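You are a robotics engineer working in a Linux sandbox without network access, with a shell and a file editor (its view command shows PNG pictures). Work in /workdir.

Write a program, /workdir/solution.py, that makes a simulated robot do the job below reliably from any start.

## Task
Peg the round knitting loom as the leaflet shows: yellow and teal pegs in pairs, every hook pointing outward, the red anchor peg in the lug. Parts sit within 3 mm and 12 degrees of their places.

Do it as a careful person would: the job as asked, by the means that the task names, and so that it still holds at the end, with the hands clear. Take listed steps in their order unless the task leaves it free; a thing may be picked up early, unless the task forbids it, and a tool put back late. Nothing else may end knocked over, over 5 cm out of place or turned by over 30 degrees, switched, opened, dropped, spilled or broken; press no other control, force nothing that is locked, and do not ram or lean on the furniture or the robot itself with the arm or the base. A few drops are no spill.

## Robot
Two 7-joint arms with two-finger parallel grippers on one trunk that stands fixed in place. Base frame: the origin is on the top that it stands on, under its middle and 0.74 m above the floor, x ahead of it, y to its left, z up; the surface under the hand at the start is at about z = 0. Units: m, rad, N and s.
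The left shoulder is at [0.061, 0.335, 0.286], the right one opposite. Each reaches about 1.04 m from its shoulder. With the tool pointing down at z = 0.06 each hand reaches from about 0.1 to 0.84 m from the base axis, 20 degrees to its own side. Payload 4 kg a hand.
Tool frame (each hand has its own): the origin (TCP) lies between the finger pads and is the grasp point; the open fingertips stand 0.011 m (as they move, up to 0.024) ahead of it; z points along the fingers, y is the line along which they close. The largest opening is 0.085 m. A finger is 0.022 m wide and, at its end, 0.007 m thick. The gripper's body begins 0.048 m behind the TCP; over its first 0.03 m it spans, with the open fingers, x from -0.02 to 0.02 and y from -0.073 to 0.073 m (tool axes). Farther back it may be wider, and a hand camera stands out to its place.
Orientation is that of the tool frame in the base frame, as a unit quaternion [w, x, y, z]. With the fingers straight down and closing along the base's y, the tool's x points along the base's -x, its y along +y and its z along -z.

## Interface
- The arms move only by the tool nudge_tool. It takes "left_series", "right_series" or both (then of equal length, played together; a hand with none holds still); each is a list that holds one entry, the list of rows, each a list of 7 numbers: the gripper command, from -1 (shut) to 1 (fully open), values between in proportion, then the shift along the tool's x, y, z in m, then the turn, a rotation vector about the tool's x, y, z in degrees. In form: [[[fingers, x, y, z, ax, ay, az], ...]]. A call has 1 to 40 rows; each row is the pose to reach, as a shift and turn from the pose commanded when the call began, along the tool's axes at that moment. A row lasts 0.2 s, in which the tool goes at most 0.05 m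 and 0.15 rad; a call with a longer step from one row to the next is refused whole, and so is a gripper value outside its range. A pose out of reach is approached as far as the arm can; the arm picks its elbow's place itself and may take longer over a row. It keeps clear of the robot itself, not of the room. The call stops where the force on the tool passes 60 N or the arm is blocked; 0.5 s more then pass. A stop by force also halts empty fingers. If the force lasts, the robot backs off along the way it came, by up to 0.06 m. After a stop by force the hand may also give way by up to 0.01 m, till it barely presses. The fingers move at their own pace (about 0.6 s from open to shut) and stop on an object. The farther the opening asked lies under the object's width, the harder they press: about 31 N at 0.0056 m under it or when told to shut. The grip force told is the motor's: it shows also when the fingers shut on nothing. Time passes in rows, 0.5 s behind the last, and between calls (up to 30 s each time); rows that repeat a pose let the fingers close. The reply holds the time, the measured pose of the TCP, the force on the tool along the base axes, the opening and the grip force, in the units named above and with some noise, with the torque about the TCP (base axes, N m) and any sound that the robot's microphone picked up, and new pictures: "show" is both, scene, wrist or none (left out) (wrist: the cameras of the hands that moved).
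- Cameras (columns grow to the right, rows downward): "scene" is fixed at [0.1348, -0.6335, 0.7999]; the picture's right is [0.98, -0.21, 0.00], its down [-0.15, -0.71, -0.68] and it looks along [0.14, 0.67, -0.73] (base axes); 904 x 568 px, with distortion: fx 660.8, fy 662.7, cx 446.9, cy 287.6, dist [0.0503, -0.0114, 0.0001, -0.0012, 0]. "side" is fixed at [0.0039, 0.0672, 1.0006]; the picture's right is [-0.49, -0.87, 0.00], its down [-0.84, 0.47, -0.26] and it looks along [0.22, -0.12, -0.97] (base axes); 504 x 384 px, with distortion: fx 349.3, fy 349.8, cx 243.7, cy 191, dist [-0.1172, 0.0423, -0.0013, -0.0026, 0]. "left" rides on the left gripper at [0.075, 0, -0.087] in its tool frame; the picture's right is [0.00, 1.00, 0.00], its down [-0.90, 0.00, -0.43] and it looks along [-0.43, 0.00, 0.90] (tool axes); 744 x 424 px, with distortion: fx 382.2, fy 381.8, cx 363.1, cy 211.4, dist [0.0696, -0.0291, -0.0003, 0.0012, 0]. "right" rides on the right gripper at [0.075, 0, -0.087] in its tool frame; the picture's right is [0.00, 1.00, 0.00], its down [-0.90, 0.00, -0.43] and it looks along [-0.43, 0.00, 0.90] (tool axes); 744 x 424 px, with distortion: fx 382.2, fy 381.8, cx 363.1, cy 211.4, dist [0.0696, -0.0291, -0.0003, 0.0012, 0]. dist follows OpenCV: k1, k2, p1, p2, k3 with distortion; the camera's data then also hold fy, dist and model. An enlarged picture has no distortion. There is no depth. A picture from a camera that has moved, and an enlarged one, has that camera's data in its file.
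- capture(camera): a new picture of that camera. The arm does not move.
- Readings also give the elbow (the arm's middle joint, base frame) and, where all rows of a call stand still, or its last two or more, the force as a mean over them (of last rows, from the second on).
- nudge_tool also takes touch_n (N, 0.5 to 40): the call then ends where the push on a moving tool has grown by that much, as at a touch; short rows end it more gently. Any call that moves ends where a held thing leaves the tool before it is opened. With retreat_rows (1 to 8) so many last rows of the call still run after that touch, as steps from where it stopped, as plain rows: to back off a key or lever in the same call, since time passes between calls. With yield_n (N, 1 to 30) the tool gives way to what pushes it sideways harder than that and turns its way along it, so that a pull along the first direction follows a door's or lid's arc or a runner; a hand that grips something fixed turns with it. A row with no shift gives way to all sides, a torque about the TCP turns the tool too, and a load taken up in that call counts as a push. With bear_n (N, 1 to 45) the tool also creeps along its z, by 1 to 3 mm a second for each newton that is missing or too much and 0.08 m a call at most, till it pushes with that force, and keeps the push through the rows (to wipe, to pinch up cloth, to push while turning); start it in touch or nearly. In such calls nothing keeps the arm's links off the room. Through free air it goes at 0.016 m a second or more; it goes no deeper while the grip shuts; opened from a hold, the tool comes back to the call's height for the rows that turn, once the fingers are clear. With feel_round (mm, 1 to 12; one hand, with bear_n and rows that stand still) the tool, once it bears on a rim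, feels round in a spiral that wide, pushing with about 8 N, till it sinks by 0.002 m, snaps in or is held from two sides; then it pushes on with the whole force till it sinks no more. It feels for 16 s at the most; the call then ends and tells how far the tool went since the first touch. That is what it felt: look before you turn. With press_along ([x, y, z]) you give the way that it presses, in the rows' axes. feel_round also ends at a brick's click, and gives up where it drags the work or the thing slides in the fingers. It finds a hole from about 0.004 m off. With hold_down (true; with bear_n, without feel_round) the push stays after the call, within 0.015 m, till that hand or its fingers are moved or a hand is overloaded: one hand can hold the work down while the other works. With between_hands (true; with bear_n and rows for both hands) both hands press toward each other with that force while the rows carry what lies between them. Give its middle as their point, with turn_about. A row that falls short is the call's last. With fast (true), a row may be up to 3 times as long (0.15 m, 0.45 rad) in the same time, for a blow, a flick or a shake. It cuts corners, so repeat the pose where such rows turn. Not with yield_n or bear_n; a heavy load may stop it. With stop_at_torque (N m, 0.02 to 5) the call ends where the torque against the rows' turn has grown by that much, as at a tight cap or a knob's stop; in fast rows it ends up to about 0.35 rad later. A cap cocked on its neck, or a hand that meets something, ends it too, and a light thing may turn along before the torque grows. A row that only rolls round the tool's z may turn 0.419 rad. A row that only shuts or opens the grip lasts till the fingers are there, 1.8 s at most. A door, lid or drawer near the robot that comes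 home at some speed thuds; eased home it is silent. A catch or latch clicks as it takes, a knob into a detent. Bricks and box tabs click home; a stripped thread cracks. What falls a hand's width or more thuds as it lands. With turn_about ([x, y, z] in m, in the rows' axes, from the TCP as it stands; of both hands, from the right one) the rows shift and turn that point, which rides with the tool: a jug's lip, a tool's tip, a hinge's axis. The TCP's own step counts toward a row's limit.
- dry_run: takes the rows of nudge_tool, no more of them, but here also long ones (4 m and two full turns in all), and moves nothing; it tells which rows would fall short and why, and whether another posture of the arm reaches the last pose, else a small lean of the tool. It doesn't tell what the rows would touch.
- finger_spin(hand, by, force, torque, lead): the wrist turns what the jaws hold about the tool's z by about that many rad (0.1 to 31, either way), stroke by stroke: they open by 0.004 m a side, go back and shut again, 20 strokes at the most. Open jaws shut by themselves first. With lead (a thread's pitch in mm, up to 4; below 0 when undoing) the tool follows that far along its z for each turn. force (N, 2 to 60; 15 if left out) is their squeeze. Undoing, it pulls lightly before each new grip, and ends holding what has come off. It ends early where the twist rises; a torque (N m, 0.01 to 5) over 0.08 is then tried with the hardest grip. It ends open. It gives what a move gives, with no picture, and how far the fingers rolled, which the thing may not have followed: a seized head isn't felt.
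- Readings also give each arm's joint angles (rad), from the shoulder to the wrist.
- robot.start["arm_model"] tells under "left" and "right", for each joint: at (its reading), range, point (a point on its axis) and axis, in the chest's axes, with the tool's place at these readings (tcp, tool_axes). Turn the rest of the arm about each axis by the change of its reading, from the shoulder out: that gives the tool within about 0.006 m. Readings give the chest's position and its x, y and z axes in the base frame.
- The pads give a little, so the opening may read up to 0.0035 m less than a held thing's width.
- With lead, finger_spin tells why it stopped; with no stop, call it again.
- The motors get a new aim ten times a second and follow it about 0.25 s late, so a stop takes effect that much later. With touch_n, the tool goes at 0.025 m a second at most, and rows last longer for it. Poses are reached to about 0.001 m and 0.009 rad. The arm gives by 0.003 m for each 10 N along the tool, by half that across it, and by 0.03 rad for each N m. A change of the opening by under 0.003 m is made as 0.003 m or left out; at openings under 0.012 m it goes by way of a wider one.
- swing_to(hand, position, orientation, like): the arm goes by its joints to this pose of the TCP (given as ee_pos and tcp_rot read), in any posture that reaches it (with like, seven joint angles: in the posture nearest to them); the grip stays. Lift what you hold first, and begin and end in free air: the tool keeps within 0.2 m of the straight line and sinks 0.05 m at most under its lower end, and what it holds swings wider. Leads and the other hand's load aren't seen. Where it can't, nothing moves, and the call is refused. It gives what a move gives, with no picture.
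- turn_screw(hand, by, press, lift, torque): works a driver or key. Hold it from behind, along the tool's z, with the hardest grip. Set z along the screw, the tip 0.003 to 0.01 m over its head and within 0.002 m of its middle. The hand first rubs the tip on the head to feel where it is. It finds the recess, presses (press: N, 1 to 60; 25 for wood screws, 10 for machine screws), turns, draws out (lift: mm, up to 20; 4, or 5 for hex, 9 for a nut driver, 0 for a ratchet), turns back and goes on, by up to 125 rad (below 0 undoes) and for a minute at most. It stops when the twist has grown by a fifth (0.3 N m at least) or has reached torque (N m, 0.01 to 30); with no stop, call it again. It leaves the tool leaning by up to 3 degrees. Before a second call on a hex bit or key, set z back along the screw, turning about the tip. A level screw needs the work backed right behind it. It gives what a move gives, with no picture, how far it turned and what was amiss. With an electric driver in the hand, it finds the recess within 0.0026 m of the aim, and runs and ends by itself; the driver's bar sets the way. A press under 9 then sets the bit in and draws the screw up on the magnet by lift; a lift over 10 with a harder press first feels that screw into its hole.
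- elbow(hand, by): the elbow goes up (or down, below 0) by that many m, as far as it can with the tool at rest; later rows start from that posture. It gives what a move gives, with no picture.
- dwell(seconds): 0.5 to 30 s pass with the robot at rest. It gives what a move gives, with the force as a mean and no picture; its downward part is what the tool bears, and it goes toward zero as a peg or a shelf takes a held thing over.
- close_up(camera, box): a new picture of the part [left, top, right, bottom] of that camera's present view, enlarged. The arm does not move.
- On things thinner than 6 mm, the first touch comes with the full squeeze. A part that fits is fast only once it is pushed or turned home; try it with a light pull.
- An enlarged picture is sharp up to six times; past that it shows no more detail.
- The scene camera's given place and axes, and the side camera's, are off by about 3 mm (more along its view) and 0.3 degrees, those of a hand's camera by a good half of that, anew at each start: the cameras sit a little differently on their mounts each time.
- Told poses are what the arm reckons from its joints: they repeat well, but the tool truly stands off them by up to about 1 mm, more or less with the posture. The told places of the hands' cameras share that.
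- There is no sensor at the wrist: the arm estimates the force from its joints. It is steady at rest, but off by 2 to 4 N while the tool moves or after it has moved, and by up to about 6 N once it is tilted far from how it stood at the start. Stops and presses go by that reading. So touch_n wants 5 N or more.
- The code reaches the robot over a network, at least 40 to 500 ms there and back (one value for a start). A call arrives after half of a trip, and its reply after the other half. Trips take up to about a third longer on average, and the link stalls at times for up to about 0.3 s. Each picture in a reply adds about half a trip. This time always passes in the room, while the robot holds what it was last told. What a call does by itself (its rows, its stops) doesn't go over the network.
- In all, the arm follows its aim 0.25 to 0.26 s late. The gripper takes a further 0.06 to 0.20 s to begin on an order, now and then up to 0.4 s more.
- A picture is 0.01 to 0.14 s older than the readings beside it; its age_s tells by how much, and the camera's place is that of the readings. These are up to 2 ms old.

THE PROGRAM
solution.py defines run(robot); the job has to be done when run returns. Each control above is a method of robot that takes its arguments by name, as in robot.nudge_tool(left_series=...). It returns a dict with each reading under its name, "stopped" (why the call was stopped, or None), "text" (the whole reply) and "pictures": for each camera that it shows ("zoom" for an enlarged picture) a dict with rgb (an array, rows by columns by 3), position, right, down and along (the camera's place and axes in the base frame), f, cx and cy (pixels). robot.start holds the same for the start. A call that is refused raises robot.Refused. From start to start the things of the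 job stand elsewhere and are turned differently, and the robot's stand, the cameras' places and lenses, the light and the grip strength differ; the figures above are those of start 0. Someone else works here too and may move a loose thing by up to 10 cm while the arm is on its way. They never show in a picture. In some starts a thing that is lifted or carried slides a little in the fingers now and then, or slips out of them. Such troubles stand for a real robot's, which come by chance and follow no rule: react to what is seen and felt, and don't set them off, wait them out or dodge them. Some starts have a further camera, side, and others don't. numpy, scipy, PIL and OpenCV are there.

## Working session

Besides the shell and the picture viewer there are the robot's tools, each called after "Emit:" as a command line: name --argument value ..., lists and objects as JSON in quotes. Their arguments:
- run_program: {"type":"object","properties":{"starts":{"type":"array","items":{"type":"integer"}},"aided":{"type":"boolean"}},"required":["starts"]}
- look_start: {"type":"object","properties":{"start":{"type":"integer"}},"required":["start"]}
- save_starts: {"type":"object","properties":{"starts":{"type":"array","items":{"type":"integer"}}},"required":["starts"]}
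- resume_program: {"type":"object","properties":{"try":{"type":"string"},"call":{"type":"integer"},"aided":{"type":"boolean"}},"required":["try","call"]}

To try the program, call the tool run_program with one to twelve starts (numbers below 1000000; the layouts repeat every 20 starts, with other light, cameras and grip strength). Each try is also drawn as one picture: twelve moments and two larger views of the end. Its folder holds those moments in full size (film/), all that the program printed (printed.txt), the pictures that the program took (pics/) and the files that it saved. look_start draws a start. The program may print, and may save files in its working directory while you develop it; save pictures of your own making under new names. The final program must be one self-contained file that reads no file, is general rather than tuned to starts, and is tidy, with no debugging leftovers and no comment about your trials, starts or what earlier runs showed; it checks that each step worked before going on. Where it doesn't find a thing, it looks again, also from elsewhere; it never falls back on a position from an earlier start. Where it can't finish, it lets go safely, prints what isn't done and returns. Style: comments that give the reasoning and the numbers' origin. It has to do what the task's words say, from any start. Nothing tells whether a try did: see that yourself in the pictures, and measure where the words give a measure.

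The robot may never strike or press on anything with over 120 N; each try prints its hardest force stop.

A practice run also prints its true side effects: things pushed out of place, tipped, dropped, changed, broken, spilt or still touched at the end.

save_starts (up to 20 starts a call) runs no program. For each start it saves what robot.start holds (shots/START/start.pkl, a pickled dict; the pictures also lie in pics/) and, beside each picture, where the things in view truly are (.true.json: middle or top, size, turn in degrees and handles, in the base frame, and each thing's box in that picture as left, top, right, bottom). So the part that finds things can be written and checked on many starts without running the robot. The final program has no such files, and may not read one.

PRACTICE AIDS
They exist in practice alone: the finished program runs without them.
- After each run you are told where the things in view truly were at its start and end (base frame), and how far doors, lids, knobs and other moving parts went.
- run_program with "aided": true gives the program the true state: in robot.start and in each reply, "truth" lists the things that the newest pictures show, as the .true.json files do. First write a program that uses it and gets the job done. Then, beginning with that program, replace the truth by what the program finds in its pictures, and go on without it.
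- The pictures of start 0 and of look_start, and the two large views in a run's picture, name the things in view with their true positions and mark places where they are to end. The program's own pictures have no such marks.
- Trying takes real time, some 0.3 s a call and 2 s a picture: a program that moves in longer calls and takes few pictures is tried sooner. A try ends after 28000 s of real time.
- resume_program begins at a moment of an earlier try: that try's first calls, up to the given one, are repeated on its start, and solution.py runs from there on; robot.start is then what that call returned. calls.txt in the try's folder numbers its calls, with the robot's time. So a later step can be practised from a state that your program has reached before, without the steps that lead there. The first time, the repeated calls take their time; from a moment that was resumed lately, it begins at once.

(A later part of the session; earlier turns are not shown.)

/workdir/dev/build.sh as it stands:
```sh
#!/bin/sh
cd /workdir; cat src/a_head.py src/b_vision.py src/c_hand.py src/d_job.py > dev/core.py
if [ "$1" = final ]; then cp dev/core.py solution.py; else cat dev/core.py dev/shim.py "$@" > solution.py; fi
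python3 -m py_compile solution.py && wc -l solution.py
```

View /workdir/pics/a.jpg

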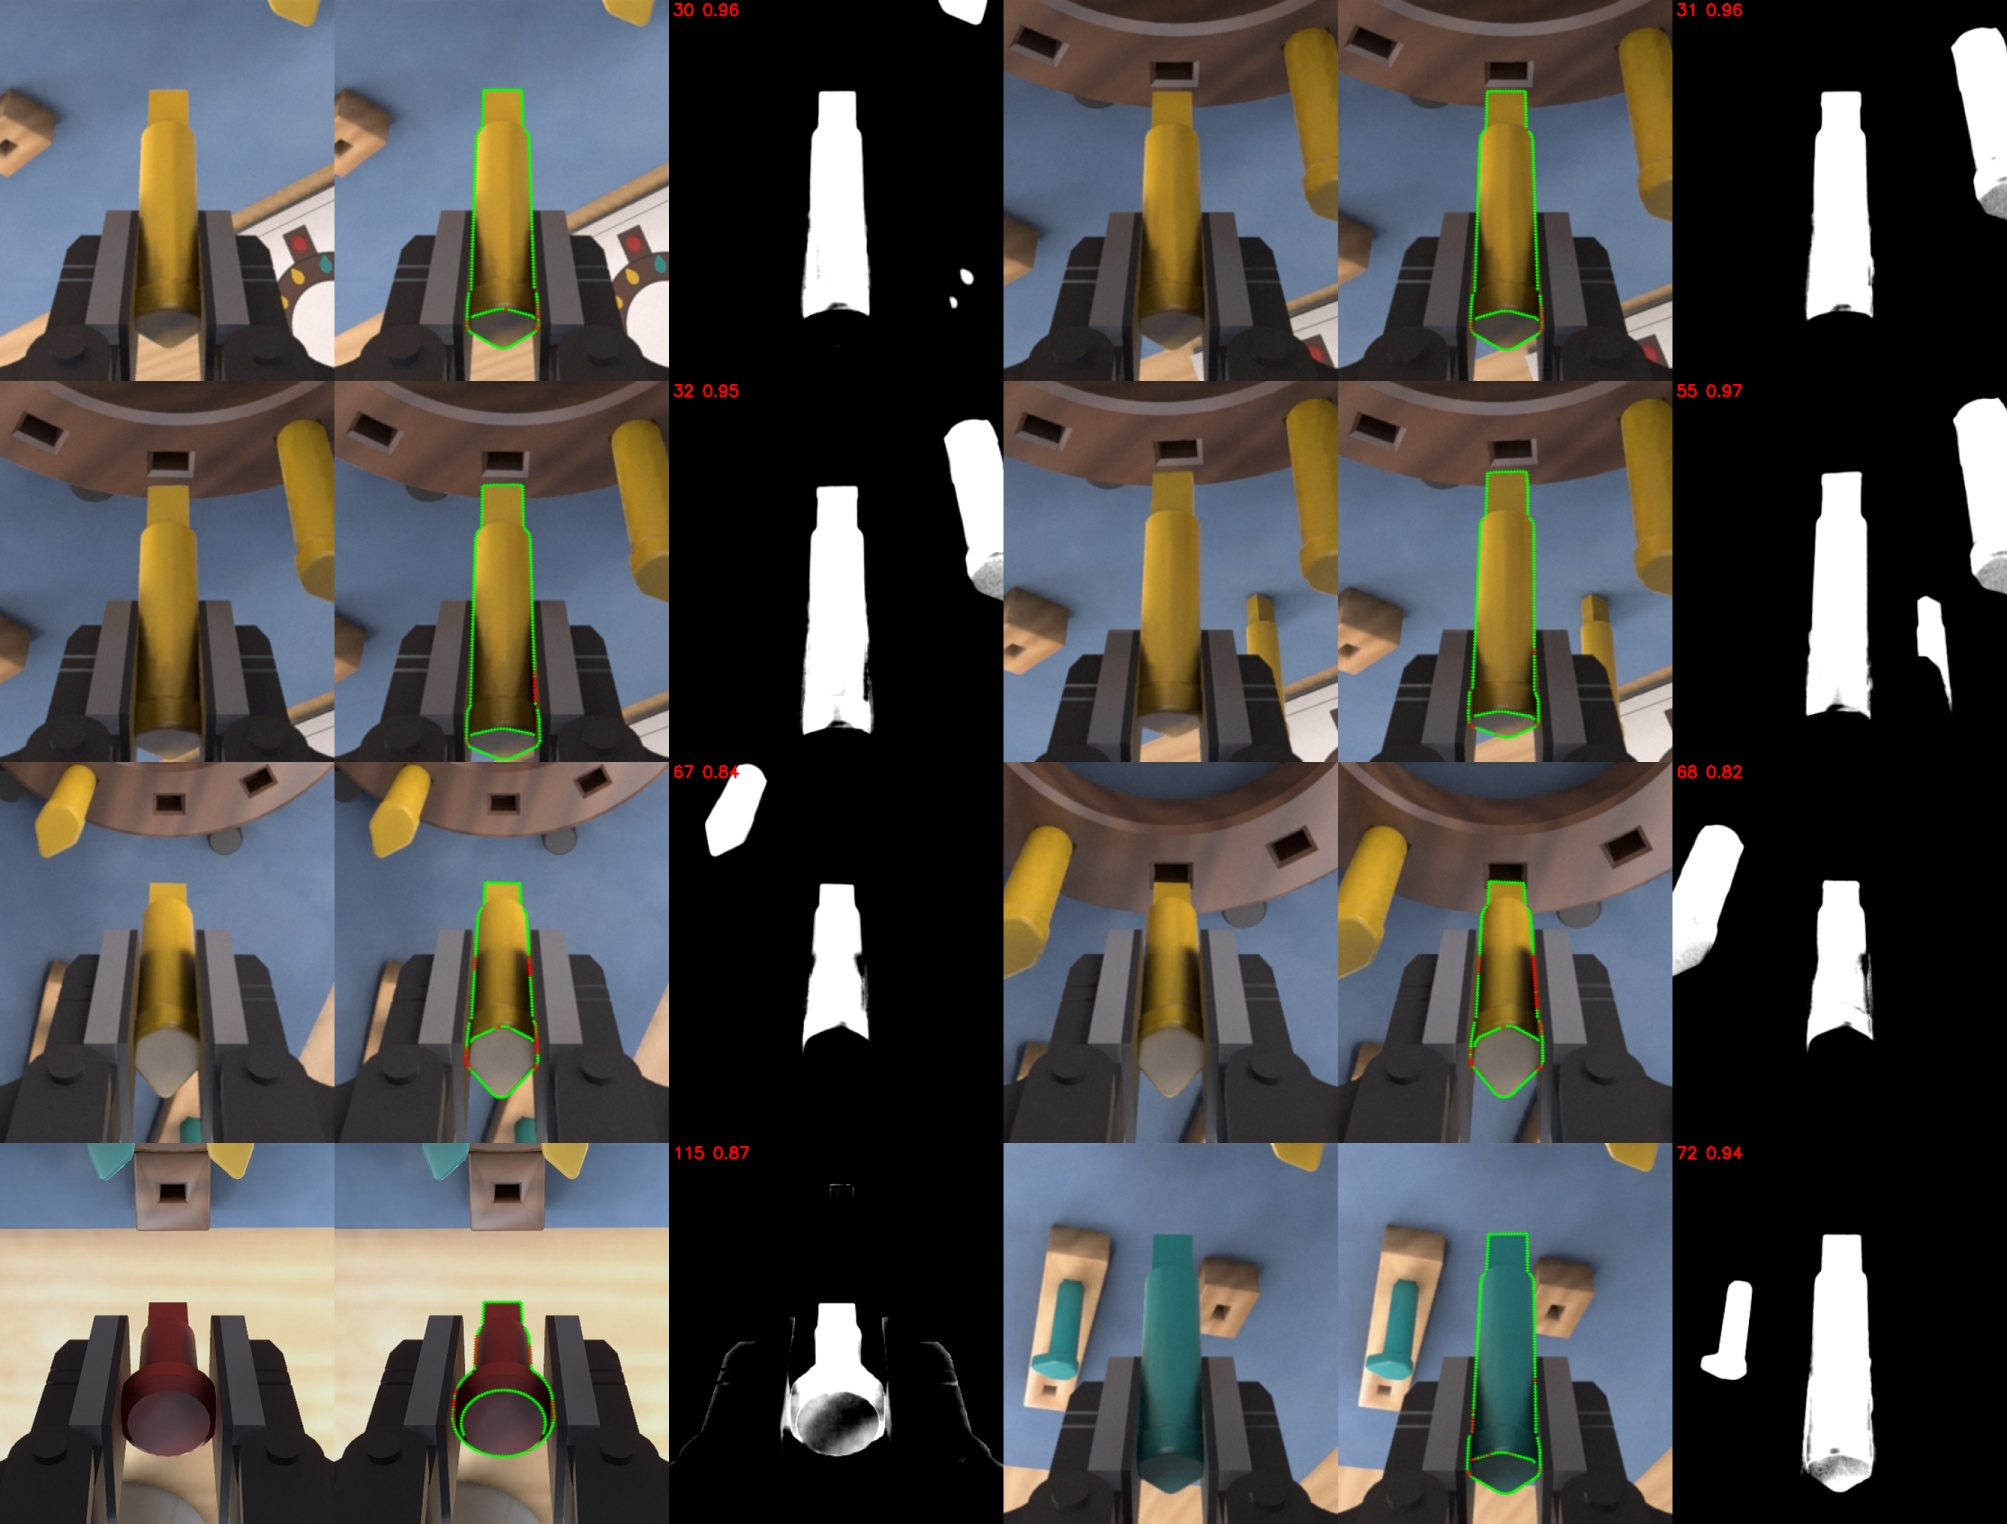

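```bash
cd /workdir && dev/build.sh
```

```text
1346 solution.py
```

Emit:
run_program --starts '[4,5,6,7,8,9,10,11]' --aided true

```text
start 4: the program ran to its end; ended at 567 s after 336 calls; force stops 0; side effects: none; picture: runs/011_start4/film.png
truly, at the start (base frame, m): loom peg middle [0.24, -0.3, 0.042], turned -90.0 degrees; loom peg middle [0.24, 0.095, 0.042], turned -90.0 degrees; loom peg middle [0.31, 0.095, 0.042], turned -90.0 degrees; loom peg middle [0.31, -0.255, 0.042], turned -90.0 degrees; loom peg middle [0.31, 0.185, 0.042], turned -90.0 degrees; loom peg middle [0.31, -0.3, 0.042], turned -90.0 degrees; loom peg middle [0.24, 0.14, 0.042], turned -90.0 degrees; loom peg middle [0.24, -0.255, 0.042], turned -90.0 degrees; loom peg middle [0.31, -0.345, 0.042], turned -90.0 degrees; loom peg middle [0.24, 0.185, 0.042], turned -90.0 degrees; loom peg middle [0.24, -0.345, 0.042], turned -90.0 degrees; loom peg middle [0.31, 0.14, 0.042], turned -90.0 degrees; anchor peg middle [0.356, -0.31, 0.03], turned 8.0 degrees; knitting loom leaflet middle [0.635, -0.08, 0.133], turned -90.0 degrees; loom project board middle [0.357, -0.08, 0.014], turned -90.0 degrees; loom ring middle [0.298, -0.08, 0.02], turned -90.0 degrees
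truly, at the end (base frame, m): loom peg middle [0.359, -0.127, 0.046], turned 45.0 degrees; loom peg middle [0.295, -0.016, 0.046], turned -164.0 degrees; loom peg middle [0.295, -0.144, 0.046], turned -17.0 degrees; loom peg middle [0.329, -0.144, 0.046], turned 14.0 degrees; loom peg middle [0.329, -0.016, 0.046], turned 165.0 degrees; loom peg middle [0.248, -0.097, 0.046], turned -75.0 degrees; loom peg middle [0.359, -0.033, 0.046], turned 136.0 degrees; loom peg middle [0.265, -0.033, 0.046], turned -135.0 degrees; loom peg middle [0.266, -0.127, 0.046], turned -45.0 degrees; loom peg middle [0.376, -0.097, 0.046], turned 75.0 degrees; loom peg middle [0.248, -0.063, 0.046], turned -103.0 degrees; loom peg middle [0.376, -0.063, 0.046], turned 105.0 degrees; anchor peg middle [0.22, -0.08, 0.038], turned 90.0 degrees; loom ring middle [0.298, -0.08, 0.02], turned -90.0 degrees; loom project board middle [0.357, -0.08, 0.014], turned -90.0 degrees
Setback: stopped in row 20 (left hand): the held thing left the tool; the commanded pose is now the measured one
Done: all 13 pegs are seen in their sockets.

start 5: the program ran to its end; ended at 533 s after 311 calls; force stops 0; side effects: none; picture: runs/011_start5/film.png
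truly, at the start (base frame, m): loom peg middle [0.24, -0.25, 0.042], turned -90.0 degrees; loom peg middle [0.24, 0.145, 0.042], turned -90.0 degrees; loom peg middle [0.31, 0.145, 0.042], turned -90.0 degrees; loom peg middle [0.31, -0.205, 0.042], turned -90.0 degrees; loom peg middle [0.31, 0.235, 0.042], turned -90.0 degrees; loom peg middle [0.31, -0.25, 0.042], turned -90.0 degrees; loom peg middle [0.24, 0.19, 0.042], turned -90.0 degrees; loom peg middle [0.24, -0.205, 0.042], turned -90.0 degrees; loom peg middle [0.31, -0.295, 0.042], turned -90.0 degrees; loom peg middle [0.24, 0.235, 0.042], turned -90.0 degrees; loom peg middle [0.24, -0.295, 0.042], turned -90.0 degrees; loom peg middle [0.31, 0.19, 0.042], turned -90.0 degrees; anchor peg middle [0.363, -0.141, 0.03], turned -97.0 degrees; knitting loom leaflet middle [0.635, -0.03, 0.133], turned -90.0 degrees; loom project board middle [0.357, -0.03, 0.014], turned -90.0 degrees; loom ring middle [0.298, -0.03, 0.02], turned -90.0 degrees
truly, at the end (base frame, m): loom peg middle [0.359, -0.077, 0.046], turned 46.0 degrees; loom peg middle [0.295, 0.034, 0.046], turned -164.0 degrees; loom peg middle [0.248, -0.013, 0.046], turned -105.0 degrees; loom peg middle [0.329, -0.094, 0.046], turned 14.0 degrees; loom peg middle [0.376, -0.047, 0.046], turned 73.0 degrees; loom peg middle [0.265, -0.077, 0.046], turned -44.0 degrees; loom peg middle [0.376, -0.013, 0.046], turned 105.0 degrees; loom peg middle [0.265, 0.017, 0.046], turned -135.0 degrees; loom peg middle [0.248, -0.047, 0.046], turned -75.0 degrees; loom peg middle [0.329, 0.034, 0.046], turned 165.0 degrees; loom peg middle [0.295, -0.094, 0.046], turned -15.0 degrees; loom peg middle [0.359, 0.017, 0.046], turned 135.0 degrees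; anchor peg middle [0.22, -0.03, 0.038], turned -90.0 degrees; red jumper middle [0.183, -0.699, 0.028], its own corners (two of the hem, then the upper outer ends) [[0.192, -0.606, 0.005], [0.236, -0.811, 0.002], [0.173, -0.72, 0.001], [0.161, -0.707, 0.001]], the middle of its top edge [0.255, -0.723, 0.002], 15% lying open
Done: all 13 pegs are seen in their sockets.

start 6: the program ran to its end; ended at 577 s after 313 calls; force stops 0; side effects: none; picture: runs/011_start6/film.png
truly, at the start (base frame, m): loom peg middle [0.19, -0.15, 0.042], turned -90.0 degrees; loom peg middle [0.19, 0.245, 0.042], turned -90.0 degrees; loom peg middle [0.26, 0.245, 0.042], turned -90.0 degrees; loom peg middle [0.26, -0.105, 0.042], turned -90.0 degrees; loom peg middle [0.26, 0.335, 0.042], turned -90.0 degrees; loom peg middle [0.26, -0.15, 0.042], turned -90.0 degrees; loom peg middle [0.19, 0.29, 0.042], turned -90.0 degrees; loom peg middle [0.19, -0.105, 0.042], turned -90.0 degrees; loom peg middle [0.26, -0.195, 0.042], turned -90.0 degrees; loom peg middle [0.19, 0.335, 0.042], turned -90.0 degrees; loom peg middle [0.19, -0.195, 0.042], turned -90.0 degrees; loom peg middle [0.26, 0.29, 0.042], turned -90.0 degrees; anchor peg middle [0.353, -0.077, 0.03], turned 84.0 degrees; knitting loom leaflet middle [0.585, 0.07, 0.133], turned -90.0 degrees; loom project board middle [0.307, 0.07, 0.014], turned -90.0 degrees; loom ring middle [0.248, 0.07, 0.02], turned -90.0 degrees
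truly, at the end (base frame, m): loom peg middle [0.326, 0.053, 0.046], turned 75.0 degrees; loom peg middle [0.279, 0.134, 0.046], turned 165.0 degrees; loom peg middle [0.215, 0.117, 0.046], turned -135.0 degrees; loom peg middle [0.245, 0.006, 0.046], turned -17.0 degrees; loom peg middle [0.245, 0.134, 0.046], turned -165.0 degrees; loom peg middle [0.309, 0.023, 0.046], turned 46.0 degrees; loom peg middle [0.198, 0.087, 0.046], turned -106.0 degrees; loom peg middle [0.326, 0.087, 0.046], turned 104.0 degrees; loom peg middle [0.215, 0.023, 0.046], turned -45.0 degrees; loom peg middle [0.198, 0.053, 0.046], turned -74.0 degrees; loom peg middle [0.279, 0.006, 0.046], turned 15.0 degrees; loom peg middle [0.309, 0.117, 0.046], turned 135.0 degrees; anchor peg middle [0.17, 0.07, 0.038], turned -89.0 degrees; red jumper middle [0.133, -0.599, 0.028], its own corners (two of the hem, then the upper outer ends) [[0.142, -0.506, 0.005], [0.186, -0.711, 0.002], [0.123, -0.62, 0.001], [0.111, -0.607, 0.001]], the middle of its top edge [0.205, -0.624, 0.002], 15% lying open; loom ring middle [0.248, 0.07, 0.02], turned -90.0 degrees; loom project board middle [0.307, 0.07, 0.014], turned -90.0 degrees
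blocked
Done: all 13 pegs are seen in their sockets.

start 7: the program ran to its end; ended at 1389 s after 728 calls; force stops 0; side effects: none; picture: runs/011_start7/film.png
truly, at the start (base frame, m): loom peg middle [0.19, -0.15, 0.042], turned -90.0 degrees; loom peg middle [0.19, 0.245, 0.042], turned -90.0 degrees; loom peg middle [0.26, 0.245, 0.042], turned -90.0 degrees; loom peg middle [0.26, -0.105, 0.042], turned -90.0 degrees; loom peg middle [0.26, 0.335, 0.042], turned -90.0 degrees; loom peg middle [0.26, -0.15, 0.042], turned -90.0 degrees; loom peg middle [0.19, 0.29, 0.042], turned -90.0 degrees; loom peg middle [0.19, -0.105, 0.042], turned -90.0 degrees; loom peg middle [0.26, -0.195, 0.042], turned -90.0 degrees; loom peg middle [0.19, 0.335, 0.042], turned -90.0 degrees; loom peg middle [0.19, -0.195, 0.042], turned -90.0 degrees; loom peg middle [0.26, 0.29, 0.042], turned -90.0 degrees; anchor peg middle [0.295, -0.09, 0.03], turned -41.0 degrees; knitting loom leaflet middle [0.585, 0.07, 0.133], turned -90.0 degrees; loom ring middle [0.248, 0.07, 0.02], turned -90.0 degrees; loom project board middle [0.307, 0.07, 0.014], turned -90.0 degrees
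truly, at the end (base frame, m): loom peg middle [0.19, -0.15, 0.042], turned -90.0 degrees; loom peg middle [0.245, 0.134, 0.046], turned -165.0 degrees; loom peg middle [0.26, 0.245, 0.042], turned -90.0 degrees; loom peg middle [0.26, -0.105, 0.042], turned -90.0 degrees; loom peg middle [0.198, 0.053, 0.046], turned -74.0 degrees; loom peg middle [0.396, -0.016, 0.015], turned -169.0 degrees; loom peg middle [0.19, 0.29, 0.042], turned -90.0 degrees; loom peg middle [0.19, -0.105, 0.042], turned -90.0 degrees; loom peg middle [0.326, 0.053, 0.046], turned 75.0 degrees; loom peg middle [0.279, 0.134, 0.046], turned 165.0 degrees; loom peg middle [0.19, -0.195, 0.042], turned -90.0 degrees; loom peg middle [0.26, 0.29, 0.042], turned -90.0 degrees; anchor peg middle [0.295, -0.09, 0.03], turned -41.0 degrees; red jumper middle [0.133, -0.599, 0.028], its own corners (two of the hem, then the upper outer ends) [[0.142, -0.506, 0.005], [0.186, -0.711, 0.002], [0.123, -0.62, 0.001], [0.111, -0.607, 0.001]], the middle of its top edge [0.205, -0.624, 0.002], 15% lying open; loom ring middle [0.248, 0.07, 0.02], turned -90.0 degrees; loom project board middle [0.307, 0.07, 0.014], turned -90.0 degrees
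yellow peg can't be made out in the other hand
Setback: the yellow peg can't be made out in the other hand
Setback: the yellow peg can't be made out in the other hand
Setback: the yellow peg can't be made out in the other hand
Setback: the yellow peg can't be made out in the other hand
Setback: the yellow peg can't be made out in the other hand
Setback: the yellow peg can't be made out in the other hand
Setback: the yellow peg can't be made out in the other hand
Setback: the yellow peg can't be made out in the other hand
Setback: the yellow peg can't be made out in the other hand
Setback: the yellow peg can't be made out in the other hand
Setback: the yellow peg can't be made out in the other hand
Setback: the yellow peg can't be made out in the other hand
Setback: the yellow peg can't be made out in the other hand
Setback: the yellow peg can't be made out in the other hand
Setback: the yellow peg can't be made out in the other hand
Setback: the yellow peg can't be made out in the other hand
Setback: the yellow peg can't be made out in the other hand
Setback: the yellow peg can't be made out in the other hand
Setback: the yellow peg can't be made out in the other hand
Setback: the yellow peg can't be made out in the other hand
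Setback: the yellow peg can't be made out in the other hand
Setback: the yellow peg can't be made out in the other hand
Setback: the yellow peg can't be made out in the other hand
Setback: the yellow peg can't be made out in the other hand
Setback: the yellow peg can't be made out in the other hand
Setback: the yellow peg can't be made out in the other hand
Setback: the yellow peg can't be made out in the other hand
Setback: the yellow peg can't be made out in the other hand
Setback: the yellow peg can't be made out in the other hand
Setback: the yellow peg can't be made out in the other hand
Setback: the yellow peg can't be made out in the other hand
Setback: the yellow peg can't be made out in the other hand
Setback: the yellow peg can't be made out in the other hand
Setback: the yellow peg can't be made out in the other hand
Setback: the yellow peg can't be made out in the other hand
Setback: the yellow peg can't be made out in the other hand
Setback: the yellow peg can't be made out in the other hand
Setback: the yellow peg can't be made out in the other hand
Setback: the yellow peg can't be made out in the other hand
Setback: the yellow peg can't be made out in the other hand
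set aside
Not done: 2 yellow, 6 teal, 1 red not set.

start 8: the program ran to its end; ended at 542 s after 306 calls; force stops 0; side effects: none; picture: runs/011_start8/film.png
truly, at the start (base frame, m): loom peg middle [0.24, -0.35, 0.042], turned -90.0 degrees; loom peg middle [0.24, 0.045, 0.042], turned -90.0 degrees; loom peg middle [0.31, 0.045, 0.042], turned -90.0 degrees; loom peg middle [0.31, -0.305, 0.042], turned -90.0 degrees; loom peg middle [0.31, 0.135, 0.042], turned -90.0 degrees; loom peg middle [0.31, -0.35, 0.042], turned -90.0 degrees; loom peg middle [0.24, 0.09, 0.042], turned -90.0 degrees; loom peg middle [0.24, -0.305, 0.042], turned -90.0 degrees; loom peg middle [0.31, -0.395, 0.042], turned -90.0 degrees; loom peg middle [0.24, 0.135, 0.042], turned -90.0 degrees; loom peg middle [0.24, -0.395, 0.042], turned -90.0 degrees; loom peg middle [0.31, 0.09, 0.042], turned -90.0 degrees; anchor peg middle [0.475, -0.33, 0.03], turned 1.0 degrees; knitting loom leaflet middle [0.635, -0.13, 0.133], turned -90.0 degrees; loom project board middle [0.357, -0.13, 0.014], turned -90.0 degrees; loom ring middle [0.298, -0.13, 0.02], turned -90.0 degrees
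truly, at the end (base frame, m): loom peg middle [0.248, -0.147, 0.046], turned -74.0 degrees; loom peg middle [0.376, -0.147, 0.046], turned 75.0 degrees; loom peg middle [0.376, -0.113, 0.046], turned 105.0 degrees; loom peg middle [0.248, -0.113, 0.046], turned -105.0 degrees; loom peg middle [0.295, -0.066, 0.046], turned -165.0 degrees; loom peg middle [0.359, -0.177, 0.046], turned 44.0 degrees; loom peg middle [0.359, -0.083, 0.046], turned 134.0 degrees; loom peg middle [0.295, -0.194, 0.046], turned -17.0 degrees; loom peg middle [0.265, -0.177, 0.046], turned -46.0 degrees; loom peg middle [0.329, -0.066, 0.046], turned 168.0 degrees; loom peg middle [0.329, -0.194, 0.046], turned 15.0 degrees; loom peg middle [0.265, -0.083, 0.046], turned -134.0 degrees; anchor peg middle [0.22, -0.13, 0.038], turned 90.0 degrees; loom ring middle [0.298, -0.13, 0.02], turned -90.0 degrees; loom project board middle [0.357, -0.13, 0.014], turned -90.0 degrees; knitting loom leaflet middle [0.635, -0.13, 0.133], turned -90.0 degrees
Done: all 13 pegs are seen in their sockets.

start 9: the program ran to its end; ended at 811 s after 408 calls; force stops 0; side effects: none; picture: runs/011_start9/film.png
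truly, at the start (base frame, m): loom peg middle [0.24, -0.2, 0.042], turned -90.0 degrees; loom peg middle [0.24, 0.195, 0.042], turned -90.0 degrees; loom peg middle [0.31, 0.195, 0.042], turned -90.0 degrees; loom peg middle [0.31, -0.155, 0.042], turned -90.0 degrees; loom peg middle [0.31, 0.285, 0.042], turned -90.0 degrees; loom peg middle [0.31, -0.2, 0.042], turned -90.0 degrees; loom peg middle [0.24, 0.24, 0.042], turned -90.0 degrees; loom peg middle [0.24, -0.155, 0.042], turned -90.0 degrees; loom peg middle [0.31, -0.245, 0.042], turned -90.0 degrees; loom peg middle [0.24, 0.285, 0.042], turned -90.0 degrees; loom peg middle [0.24, -0.245, 0.042], turned -90.0 degrees; loom peg middle [0.31, 0.24, 0.042], turned -90.0 degrees; anchor peg middle [0.367, -0.091, 0.03], turned 61.0 degrees; knitting loom leaflet middle [0.635, 0.02, 0.133], turned -90.0 degrees; loom project board middle [0.357, 0.02, 0.014], turned -90.0 degrees; loom ring middle [0.298, 0.02, 0.02], turned -90.0 degrees
truly, at the end (base frame, m): loom peg middle [0.265, -0.027, 0.046], turned -44.0 degrees; loom peg middle [0.248, 0.003, 0.046], turned -75.0 degrees; loom peg middle [0.359, 0.067, 0.046], turned 137.0 degrees; loom peg middle [0.248, 0.037, 0.046], turned -103.0 degrees; loom peg middle [0.295, 0.084, 0.046], turned -164.0 degrees; loom peg middle [0.376, 0.003, 0.046], turned 75.0 degrees; loom peg middle [0.295, -0.044, 0.046], turned -16.0 degrees; loom peg middle [0.376, 0.038, 0.046], turned 105.0 degrees; loom peg middle [0.359, -0.027, 0.046], turned 44.0 degrees; loom peg middle [0.329, 0.084, 0.046], turned 166.0 degrees; loom peg middle [0.329, -0.044, 0.046], turned 17.0 degrees; loom peg middle [0.265, 0.067, 0.046], turned -135.0 degrees; anchor peg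 middle [0.22, 0.02, 0.038], turned 89.0 degrees; red jumper middle [0.183, -0.649, 0.028], its own corners (two of the hem, then the upper outer ends) [[0.192, -0.556, 0.005], [0.236, -0.761, 0.002], [0.173, -0.67, 0.001], [0.161, -0.657, 0.001]], the middle of its top edge [0.255, -0.673, 0.002], 15% lying open
set aside
set aside
Done: all 13 pegs are seen in their sockets.

start 10: the program ran to its end; ended at 1118 s after 522 calls; force stops 0; side effects: none; picture: runs/011_start10/film.png
truly, at the start (base frame, m): loom peg middle [0.24, -0.25, 0.042], turned -90.0 degrees; loom peg middle [0.24, 0.145, 0.042], turned -90.0 degrees; loom peg middle [0.31, 0.145, 0.042], turned -90.0 degrees; loom peg middle [0.31, -0.205, 0.042], turned -90.0 degrees; loom peg middle [0.31, 0.235, 0.042], turned -90.0 degrees; loom peg middle [0.31, -0.25, 0.042], turned -90.0 degrees; loom peg middle [0.24, 0.19, 0.042], turned -90.0 degrees; loom peg middle [0.24, -0.205, 0.042], turned -90.0 degrees; loom peg middle [0.31, -0.295, 0.042], turned -90.0 degrees; loom peg middle [0.24, 0.235, 0.042], turned -90.0 degrees; loom peg middle [0.24, -0.295, 0.042], turned -90.0 degrees; loom peg middle [0.31, 0.19, 0.042], turned -90.0 degrees; anchor peg middle [0.455, 0.002, 0.03], turned -40.0 degrees; knitting loom leaflet middle [0.635, -0.03, 0.133], turned -90.0 degrees; loom project board middle [0.357, -0.03, 0.014], turned -90.0 degrees; loom ring middle [0.298, -0.03, 0.02], turned -90.0 degrees
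truly, at the end (base frame, m): loom peg middle [0.359, -0.077, 0.046], turned 45.0 degrees; loom peg middle [0.329, 0.034, 0.046], turned 165.0 degrees; loom peg middle [0.376, -0.013, 0.046], turned 105.0 degrees; loom peg middle [0.295, -0.094, 0.046], turned -15.0 degrees; loom peg middle [0.295, 0.034, 0.046], turned -166.0 degrees; loom peg middle [0.248, -0.047, 0.046], turned -74.0 degrees; loom peg middle [0.359, 0.017, 0.046], turned 137.0 degrees; loom peg middle [0.248, -0.013, 0.046], turned -103.0 degrees; loom peg middle [0.265, -0.077, 0.046], turned -45.0 degrees; loom peg middle [0.376, -0.047, 0.046], turned 75.0 degrees; loom peg middle [0.329, -0.094, 0.046], turned 15.0 degrees; loom peg middle [0.265, 0.017, 0.046], turned -135.0 degrees; anchor peg middle [0.22, -0.03, 0.038], turned 90.0 degrees; red jumper middle [0.183, -0.699, 0.028], its own corners (two of the hem, then the upper outer ends) [[0.192, -0.606, 0.005], [0.235, -0.811, 0.002], [0.172, -0.72, 0.001], [0.16, -0.707, 0.001]], the middle of its top edge [0.255, -0.724, 0.002], 15% lying open
Setback: stopped in row 18 (right hand): the held thing left the tool; the commanded pose is now the measured one
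set aside
set aside
set aside
Done: all 13 pegs are seen in their sockets.

start 11: the program ran to its end; ended at 797 s after 378 calls; force stops 0; side effects: none; picture: runs/011_start11/film.png
truly, at the start (base frame, m): loom peg middle [0.24, -0.25, 0.042], turned -90.0 degrees; loom peg middle [0.24, 0.145, 0.042], turned -90.0 degrees; loom peg middle [0.31, 0.145, 0.042], turned -90.0 degrees; loom peg middle [0.31, -0.205, 0.042], turned -90.0 degrees; loom peg middle [0.31, 0.235, 0.042], turned -90.0 degrees; loom peg middle [0.31, -0.25, 0.042], turned -90.0 degrees; loom peg middle [0.24, 0.19, 0.042], turned -90.0 degrees; loom peg middle [0.24, -0.205, 0.042], turned -90.0 degrees; loom peg middle [0.31, -0.295, 0.042], turned -90.0 degrees; loom peg middle [0.24, 0.235, 0.042], turned -90.0 degrees; loom peg middle [0.24, -0.295, 0.042], turned -90.0 degrees; loom peg middle [0.31, 0.19, 0.042], turned -90.0 degrees; anchor peg middle [0.458, -0.036, 0.03], turned 25.0 degrees; knitting loom leaflet middle [0.635, -0.03, 0.133], turned -90.0 degrees; loom project board middle [0.357, -0.03, 0.014], turned -90.0 degrees; loom ring middle [0.298, -0.03, 0.02], turned -90.0 degrees
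truly, at the end (base frame, m): loom peg middle [0.295, 0.034, 0.046], turned -166.0 degrees; loom peg middle [0.376, -0.047, 0.046], turned 75.0 degrees; loom peg middle [0.376, -0.013, 0.046], turned 105.0 degrees; loom peg middle [0.329, -0.094, 0.046], turned 15.0 degrees; loom peg middle [0.329, 0.034, 0.046], turned 165.0 degrees; loom peg middle [0.359, -0.076, 0.046], turned 45.0 degrees; loom peg middle [0.359, 0.017, 0.046], turned 136.0 degrees; loom peg middle [0.295, -0.094, 0.046], turned -15.0 degrees; loom peg middle [0.266, -0.077, 0.046], turned -45.0 degrees; loom peg middle [0.248, -0.047, 0.046], turned -75.0 degrees; loom peg middle [0.248, -0.013, 0.046], turned -105.0 degrees; loom peg middle [0.265, 0.017, 0.046], turned -133.0 degrees; anchor peg middle [0.22, -0.03, 0.038], turned -90.0 degrees; red jumper middle [0.183, -0.699, 0.028], its own corners (two of the hem, then the upper outer ends) [[0.192, -0.606, 0.005], [0.236, -0.811, 0.002], [0.173, -0.72, 0.001], [0.161, -0.707, 0.001]], the middle of its top edge [0.255, -0.723, 0.002], 15% lying open
set aside
set aside
Done: all 13 pegs are seen in their sockets.
```

```bash
cd /workdir; cat > dev/tr.sh <<'EOF'
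#!/bin/sh
# trouble lines of a run
grep -E -B${2:-2} -A${3:-1} "^##|False|stray|handover" runs/$1/notes.txt | grep -v -E "^--|  ring|seated" | sed 's/array//g; s/  */ /g' | cut -c1-140
EOF
chmod +x dev/tr.sh; dev/tr.sh 011_start7 | head -30; echo; dev/tr.sh 011_start9; echo; dev/tr.sh 011_start10;  echo; dev/tr.sh 011_start11
```

```text
plan 0.1s ('right', 'yellow', ([ 261.8, -150.3, 41.8]), 'grip', ([ 0., 0., 58.]), 25, 180, 'socket', 4) t=193
 #34 remeasure yellow 0.99 [-0.1 0. 0.6 -0.1 -0.1 -0.5] truth-est [ 0.1 0.3 -0.3] tilt 0/0 yaw 0
## Setback: stopped in row 20 (right hand): the held thing left the tool; the commanded pose is now the measured one
 #36 remeasure yellow 0.72 [ 0.1 -0.4 0.1 -0.6 -0.1 -0.8] truth-est [-0.3 0.2 -0.4] tilt 88/89 yaw 81
 stray [328. -36. 21.] (([331.7, -41.5, 15.8]), 89, False) 1.8s
plan 0.2s None t=229
 handover plan 0.5s (([-0.4, 0.8, -0.5]), ([ 0., 0., 63.]), 25, 180)
plan 7.8s ('right', 'yellow', ([331.7, -41.5, 15.8]), 'grip', ([ -4.3, -20.5, 10. ]), 90, 49, 'socket', None) t=229
 #39 remeasure yellow 0.94 [-0.9 -1.1 0.2 -0.5 0.4 -0.5] truth-est [ 0.2 0.4 -1.4] tilt 88/89 yaw 81
 #40 held 0.76 [-0.1 2.5 1.1 1.8 -0.1 -0.9] w 11.5 truth-est [ 0.9 -0.2 0.8] tilt 89/88 yaw 83
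 handover plan 0.5s (([-0.4, 0.7, -0.5]), ([ 0., 0., 63.]), 25, 180)
 #41 held 0.81 [ 1.4 7.3 3.7 4.1 -0.8 3.1] w 11.5 truth-est [ 3.5 -5.8 -0.8] tilt 31/25 yaw 1
 #42 remeasure yellow 0.16 [ 0.5 0. 0.5 1.5 -4.8 6. ] truth-est [ 4.6 -4.4 -1.8] tilt 31/23 yaw -5
## Setback: the yellow peg can't be made out in the other hand
 #43 held 0.83 [ 0.4 1.9 0.8 1.2 -0.3 1.1] w 11.5 truth-est [ 4.4 -7.2 -0.8] tilt 31/24 yaw 0
 handover plan 0.6s (([-0.4, 0.7, -0.6]), ([ 0., 0., 63.]), 25, 180)
 #44 held 0.84 [ 0.2 0.6 0.3 0.2 -0.1 0.1] w 11.5 truth-est [ 4.8 -8.2 -0.3] tilt 36/29 yaw 1
 #45 remeasure yellow 0.13 [ 1.7 -2. 1.7 -2. -0.9 1.6] truth-est [ 3.7 -9.2 -2.1] tilt 36/31 yaw 0
## Setback: the yellow peg can't be made out in the other hand
 #46 held 0.83 [ 0.1 0.2 0.1 0.2 -0.1 -0.2] w 11.5 truth-est [ 5. -7.3 -0.4] tilt 36/29 yaw 1
 handover plan 0.5s (([-0.4, 0.7, -0.6]), ([ 0., 0., 63.]), 25, 180)
 #47 held 0.84 [0. 0.1 0.1 0.1 0. 0.1] w 11.5 truth-est [ 4.9 -8.4 -0.4] tilt 36/29 yaw 1
 #48 remeasure yellow 0.15 [ 2.8 -2.9 0.7 -2.6 -2.4 -18.4] truth-est [ 2.6 -7.6 -1.9] tilt 37/32 yaw 17
## Setback: the yellow peg can't be made out in the other hand
 #49 held 0.84 [-0.1 -0.1 -0.1 -0.1 0. 0.2] w 11.5 truth-est [ 5.1 -7.3 -0.1] tilt 37/30 yaw 2
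 handover plan 0.6s (([-0.4, 0.7, -0.6]), ([ 0., 0., 63.]), 25, 180)
 #50 held 0.83 [-0. -0.1 -0. -0.1 0. -0. ] w 11.5 truth-est [ 4.9 -7.3 -0.1] tilt 37/30 yaw 2
 #51 remeasure yellow 0.14 [ 3.1 -2.3 0.9 -2.2 -2.3 -14.4] truth-est [ 2.7 -8.1 -1.4] tilt 37/32 yaw 13
## Setback: the yellow peg can't be made out in the other hand
 #52 held 0.83 [-0. -0.1 -0. -0. 0. -0. ] w 11.5 truth-est [ 5. -7.2 -0.1] tilt 37/30 yaw 2

 #68 held 0.96 [ 0.6 -0.3 -0.2 -0.5 -0.1 -1.7] w 12.7 truth-est [-0.9 -0.8 0.1] tilt 1/0 yaw 1
 #69 held 0.95 [ 0. 0.1 -0.3 0.2 1.2 1. ] w 12.7 truth-est [-1. -1.6 0.3] tilt 1/1 yaw 1
## set aside
 #71 remeasure teal 0.95 [-0. -0. -0. -0. 0. -0.2] truth-est [-0.1 -0.2 -1.3] tilt 81/82 yaw 4
 stray [446. 156. 21.] (([447.1, 146.9, 18.3]), 82, False) 1.8s
plan 0.2s None t=487
 handover plan 0.5s (([-0.4, -0.8, -0.5]), ([ 0., 0., 63.]), 25, 180)
plan 7.0s ('left', 'teal', ([447.1, 146.9, 18.3]), 'grip', ([-21. , -0.2, 10. ]), 90, 0, 'socket', None) t=487
 #74 remeasure teal 1.00 [ 1. 0.7 0.2 0.2 -0. 1.3] truth-est [ 0.4 -0.6 -0.3] tilt 81/82 yaw -5
 #75 held 0.96 [ 2.3 1.1 1.5 1.4 -1.4 5.1] w 11.9 truth-est [ 0.1 -2.1 0.6] tilt 82/81 yaw -33
 handover plan 0.5s (([-0.4, -0.7, -0.5]), ([ 0., 0., 63.]), 25, 180)
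 #76 held 0.93 [-7.8 -0.2 -4.1 -0.3 4.4 -3.2] w 11.9 truth-est [-3.3 -4. 0.3] tilt 30/34 yaw 0
 #84 remeasure teal 1.00 [ 0.5 0.3 -0.1 -0.1 0.2 -0.9] truth-est [1. 0. 0.5] tilt 0/0 yaw 0
 #85 held 0.94 [ 0.3 0.6 -0.4 0. 1. -0.2] w 12.7 truth-est [-1.3 -1.1 0.7] tilt 0/1 yaw 0
## set aside
 #87 remeasure teal 0.98 [-0. -0. -0. -0. 0. 0.1] truth-est [-0.7 -0.5 -1. ] tilt 81/81 yaw 13
 stray [446. 156. 21.] (([446.6, 147.2, 18. ]), 81, False) 1.7s
plan 0.1s None t=628
 handover plan 0.5s (([-0.4, -0.8, -0.5]), ([ 0., 0., 63.]), 25, 180)
plan 6.6s ('left', 'teal', ([446.6, 147.2, 18. ]), 'grip', ([-21. , -0.8, 10. ]), 90, 2, 'socket', None) t=628
 #90 remeasure teal 1.00 [ 0.2 0.3 0. -0.3 0.9 -0.2] truth-est [-0.3 -0.6 -0.3] tilt 81/82 yaw 16
 #91 held 0.92 [ 2.8 1.3 2.2 1.2 -1.9 9.3] w 11.9 truth-est [ 0.2 -2.2 1.6] tilt 82/80 yaw -36
 handover plan 0.5s (([-0.4, -0.7, -0.5]), ([ 0., 0., 63.]), 25, 180)
 #92 held 0.91 [-8.3 0.3 -4.4 -0.3 4.6 -7.3] w 11.9 truth-est [-2.8 -4.5 -0.5] tilt 31/34 yaw 5
 #100 remeasure red 0.90 [-0. 0. 0. 0. 0. -0.1] truth-est [-0. -0.6 -0. ] tilt 0/0 yaw 0
 stray [ 364. -100. 21.] (([367. , -90.4, 30. ]), 0, False) 2.3s
plan 0.3s ('right', 'red', ([367. , -90.4, 30. ]), 'grip', ([ 0., 0., 42.]), 0, 180, 'socket', 12) t=744
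 #108 remeasure teal 0.93 [-0.6 0. 0.7 -0.1 0.2 -0.4] truth-est [ 0.7 -0.3 -0.2] tilt 0/0 yaw 0
 #108 remeasure red 0.93 [ 0.3 0. 1.1 -0.2 -0.9 2.6] truth-est [ 0. -0.3 0.1] tilt 0/0 yaw -3
## Done: all 13 pegs are seen in their sockets.
cpu 60

plan 0.2s ('right', 'teal', ([ 241.9, -295.6, 41.3]), 'grip', ([ 0., 0., 58.]), 25, 180, 'socket', 3) t=298
 #44 remeasure teal 1.00 [ 0.1 -0.1 -0.1 -0.4 0.4 0.2] truth-est [0.4 0.6 0.7] tilt 0/0 yaw 0
## Setback: stopped in row 18 (right hand): the held thing left the tool; the commanded pose is now the measured one
 #46 remeasure teal 0.93 [ 0. 0. 0. 0. -0. 0.] truth-est [-0.2 0.4 -0.6] tilt 89/89 yaw 82
 stray [ 336. -136. 21.] (([ 328.8, -143.8, 15.4]), 89, False) 1.8s
plan 0.6s None t=337
 handover plan 0.7s (([-0.4, 0.8, -0.5]), ([ 0., 0., 58.]), 25, 180)
plan 8.9s ('right', 'teal', ([ 328.8, -143.8, 15.4]), 'grip', ([ 2.3, 20.9, 10. ]), 90, 117, 'socket', None) t=337
 #49 remeasure teal 0.95 [-0.5 -0.5 -0.2 -0.3 -0. 0.7] truth-est [-0.5 0.9 -0.2] tilt 89/88 yaw 82
 #50 held 0.93 [-1.1 0.6 -0.1 1.1 1.5 -8.1] w 12.1 truth-est [-1.2 0.7 0.5] tilt 90/89 yaw -85
 handover plan 0.7s (([-0.4, 0.8, -0.5]), ([ 0., 0., 58.]), 25, 180)
 #51 held 0.96 [ 0.1 -0. 0. -0.9 -0.2 -0.2] w 12.1 truth-est [-0.8 0.1 0.2] tilt 30/28 yaw 0
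 #78 remeasure teal 1.00 [ 0.3 0.7 -0.3 -0.2 0. 0.3] truth-est [0.6 1. 0.8] tilt 0/0 yaw 0
 #79 held 0.97 [ 0.2 0.9 0. -0.8 0.7 -1.2] w 12.7 truth-est [-0.9 0.6 1.1] tilt 1/1 yaw 0
## set aside
 #81 remeasure teal 0.93 [-0. 0. 0. -0. -0. 0.1] truth-est [0.4 0. 0.4] tilt 81/81 yaw 10
 stray [ 448. -162. 21.] (([ 446.7, -155.7, 16.6]), 81, False) 1.9s
plan 0.1s None t=603
 handover plan 0.5s (([-0.4, 0.8, -0.5]), ([ 0., 0., 63.]), 25, 180)
plan 6.7s ('right', 'teal', ([ 446.7, -155.7, 16.6]), 'grip', ([-21. , -0.6, 10. ]), 90, 1, 'socket', None) t=603
 #84 remeasure teal 1.00 [ 0. 0.6 -0.1 -0.2 0.6 -0.8] truth-est [-0.2 -0.1 0.8] tilt 81/81 yaw 16
 #85 held 0.91 [ 1.5 1. 1.4 1.1 -0.7 4.5] w 12.1 truth-est [-0.9 1.9 1. ] tilt 82/81 yaw -12
 handover plan 0.4s (([-0.4, 0.7, -0.5]), ([ 0., 0., 63.]), 25, 180)
 #86 held 0.91 [ 3.6 -0.1 2. -0.9 -2.1 9.6] w 11.5 truth-est [ 3.1 -3.9 -0.8] tilt 31/27 yaw -5
 #94 remeasure red 0.84 [-0. 0. 0. 0. 0.1 1.5] truth-est [-0.8 0.4 -0.1] tilt 0/0 yaw -1
 stray [454. 4. 21.] (([455.8, 1.6, 30.1]), 0, False) 2.2s
plan 0.3s ('left', 'red', ([455.8, 1.6, 30.1]), 'grip', ([ 0., 0., 42.]), 0, 180, 'socket', 12) t=725
 #105 remeasure teal 0.92 [ 0.2 2.1 -0.5 0.3 -0.8 0. ] truth-est [ 0.9 1.2 -0.3] tilt 0/0 yaw 0
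 #106 held 0.81 [ 0.8 0.7 -1.4 0.1 0.4 2.5] w 12.7 truth-est [-0.2 0.8 1.1] tilt 0/0 yaw -2
## set aside
 #108 remeasure teal 0.96 [ 0. -0. -0. -0. -0. -0.3] truth-est [-0.5 0.6 -0.4] tilt 81/81 yaw -5
 stray [ 410. -130. 21.] (([ 419.8, -129.6, 17.4]), 81, False) 1.7s
plan 0.1s None t=855
 handover plan 0.3s (([-0.4, 0.8, -0.5]), ([ 0., 0., 63.]), 25, 180)
plan 6.7s ('right', 'teal', ([ 419.8, -129.6, 17.4]), 'grip', ([-21. , 0.3, 10. ]), 90, -1, 'socket', None) t=855
 #111 remeasure teal 1.00 [-1.4 0.6 -0.7 0.1 1.9 -1. ] truth-est [-1.3 1.1 -0.8] tilt 81/83 yaw 1
 #112 held 0.88 [7.9 1.6 5.1 1.7 0. 5.4] w 12.1 truth-est [5.3 1. 6.9] tilt 82/83 yaw -38
 handover plan 0.3s (([-0.4, 0.7, -0.5]), ([ 0., 0., 63.]), 25, 180)
 #113 held 0.92 [ 0.3 0.1 0.1 0.1 -0.4 6.5] w 12.1 truth-est [ 5. -6.9 -0. ] tilt 29/29 yaw -7
 #123 remeasure teal 0.93 [ 0.6 1.8 -0.3 0.2 -0.7 -0.3] truth-est [0.8 1. 0.1] tilt 0/0 yaw 0
 #124 held 0.82 [ 0.5 1.1 -1. -0.1 0.3 2. ] w 12.7 truth-est [-0.7 0.2 1.5] tilt 1/0 yaw -3
## set aside
 #126 remeasure teal 0.95 [ 0. -0. 0. -0. -0. -0.] truth-est [-0.4 0.5 0.4] tilt 81/81 yaw -11
 stray [ 410. -128. 21.] (([ 420.7, -129.5, 16.7]), 81, False) 1.7s
plan 0.1s None t=1017
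 handover plan 0.5s (([-0.4, 0.8, -0.5]), ([ 0., 0., 68.]), 25, 180)
plan 7.1s ('right', 'teal', ([ 420.7, -129.5, 16.7]), 'grip', ([-21. , 0.7, 16. ]), 90, -2, 'socket', None) t=1017
 #129 remeasure teal 1.00 [-1.5 0.7 0. 0.1 1.5 -1.5] truth-est [-0.6 1.1 -0.4] tilt 81/82 yaw -2
 #130 held 0.80 [-1.9 1.2 -0.7 -0. 1.1 6.2] w 12.1 truth-est [-1.5 0.2 -1.7] tilt 82/83 yaw -44
 handover plan 0.5s (([-0.4, 0.8, -0.5]), ([ 0., 0., 68.]), 25, 180)
 #131 held 0.91 [ 2.2 0.1 1.2 -0.1 -1.2 5.8] w 11.5 truth-est [1. 1.2 0.9] tilt 28/28 yaw -3
 #138 remeasure red 0.95 [-0.2 -0.3 0.5 0.1 -0.2 1.6] truth-est [-1.2 1.1 -0.9] tilt 0/0 yaw 0
 #138 remeasure teal 0.94 [-1.1 0.4 1.5 0. 0.7 -0.6] truth-est [-0.9 0.3 -0.7] tilt 0/0 yaw 0
## Done: all 13 pegs are seen in their sockets.
cpu 86

 #72 remeasure teal 1.00 [-0.3 0.7 -0.2 -0.2 0.1 -0.9] truth-est [0.1 0.8 0.9] tilt 0/0 yaw 0
 #73 held 0.85 [ 0.5 0.5 0.5 -0.6 1. 0.3] w 12.8 truth-est [ 0.7 -1. 1.3] tilt 0/1 yaw 0
## set aside
 #75 remeasure teal 0.76 [-0.2 -0.1 -0.1 -0.2 0.4 0.1] truth-est [0.6 0.9 0.5] tilt 2/1 yaw 1
 stray [436. 70. 21.] (([448.3, 68. , 37.5]), 2, False) 2.7s
plan 0.0s ('left', 'teal', ([448.3, 68. , 37.5]), 'grip', ([ 0., 0., 58.]), 25, 180, 'socket', 6) t=556
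 #78 remeasure teal 0.99 [ 0.4 0.4 -0.3 -0.4 0.1 0.3] truth-est [1.2 0.5 0.9] tilt 2/1 yaw 1
 #79 held 0.85 [ 0.4 1.3 0. -0.4 0.9 0.4] w 12.8 truth-est [-0.5 -1.1 1.4] tilt 0/0 yaw 0
## set aside
 #81 remeasure teal 0.97 [ 0. 0. -0. 0.1 -0. 1. ] truth-est [-0.1 0.4 0.1] tilt 81/81 yaw 24
 stray [448. 102. 21.] (([448. , 94.3, 16.9]), 81, False) 1.7s
plan 0.1s None t=617
 handover plan 0.5s (([-0.4, -0.8, -0.5]), ([ 0., 0., 68.]), 25, 180)
plan 6.6s ('left', 'teal', ([448. , 94.3, 16.9]), 'grip', ([-21. , -1.4, 10. ]), 90, 3, 'socket', None) t=617
 #84 remeasure teal 0.99 [0.3 0.8 0.1 0. 0.1 2.1] truth-est [0.7 0.2 0.5] tilt 81/81 yaw 11
 #85 held 0.93 [-0.8 1.2 0.7 -1. 0.1 -2. ] w 12.0 truth-est [ 1.6 -0.2 -0.3] tilt 82/81 yaw 24
 handover plan 0.5s (([-0.4, -0.8, -0.5]), ([ 0., 0., 68.]), 25, 180)
 #86 held 0.94 [ 0.7 -0. 0.3 0.4 -0.4 -1.2] w 12.0 truth-est [-0.6 1. -0.4] tilt 30/29 yaw 3
 #94 remeasure red 0.92 [-0.1 -0. -0. -0.1 0.1 1.7] truth-est [-0.3 1.3 -0.5] tilt 0/0 yaw 0
 stray [456. -44. 21.] (([458.3, -37.3, 30.5]), 0, False) 2.2s
plan 0.3s ('left', 'red', ([458.3, -37.3, 30.5]), 'grip', ([ 0., 0., 42.]), 0, 180, 'socket', 12) t=721
 #102 remeasure teal 0.96 [-0.1 1.3 -0.2 0.4 0.4 1. ] truth-est [ 0. -0.2 0.7] tilt 0/0 yaw 0
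 #102 remeasure red 0.97 [ 0.5 0.6 0.7 1.3 -1.5 -0.2] truth-est [-0.1 -0.2 0.5] tilt 0/1 yaw 2
## Done: all 13 pegs are seen in their sockets.
cpu 47
```

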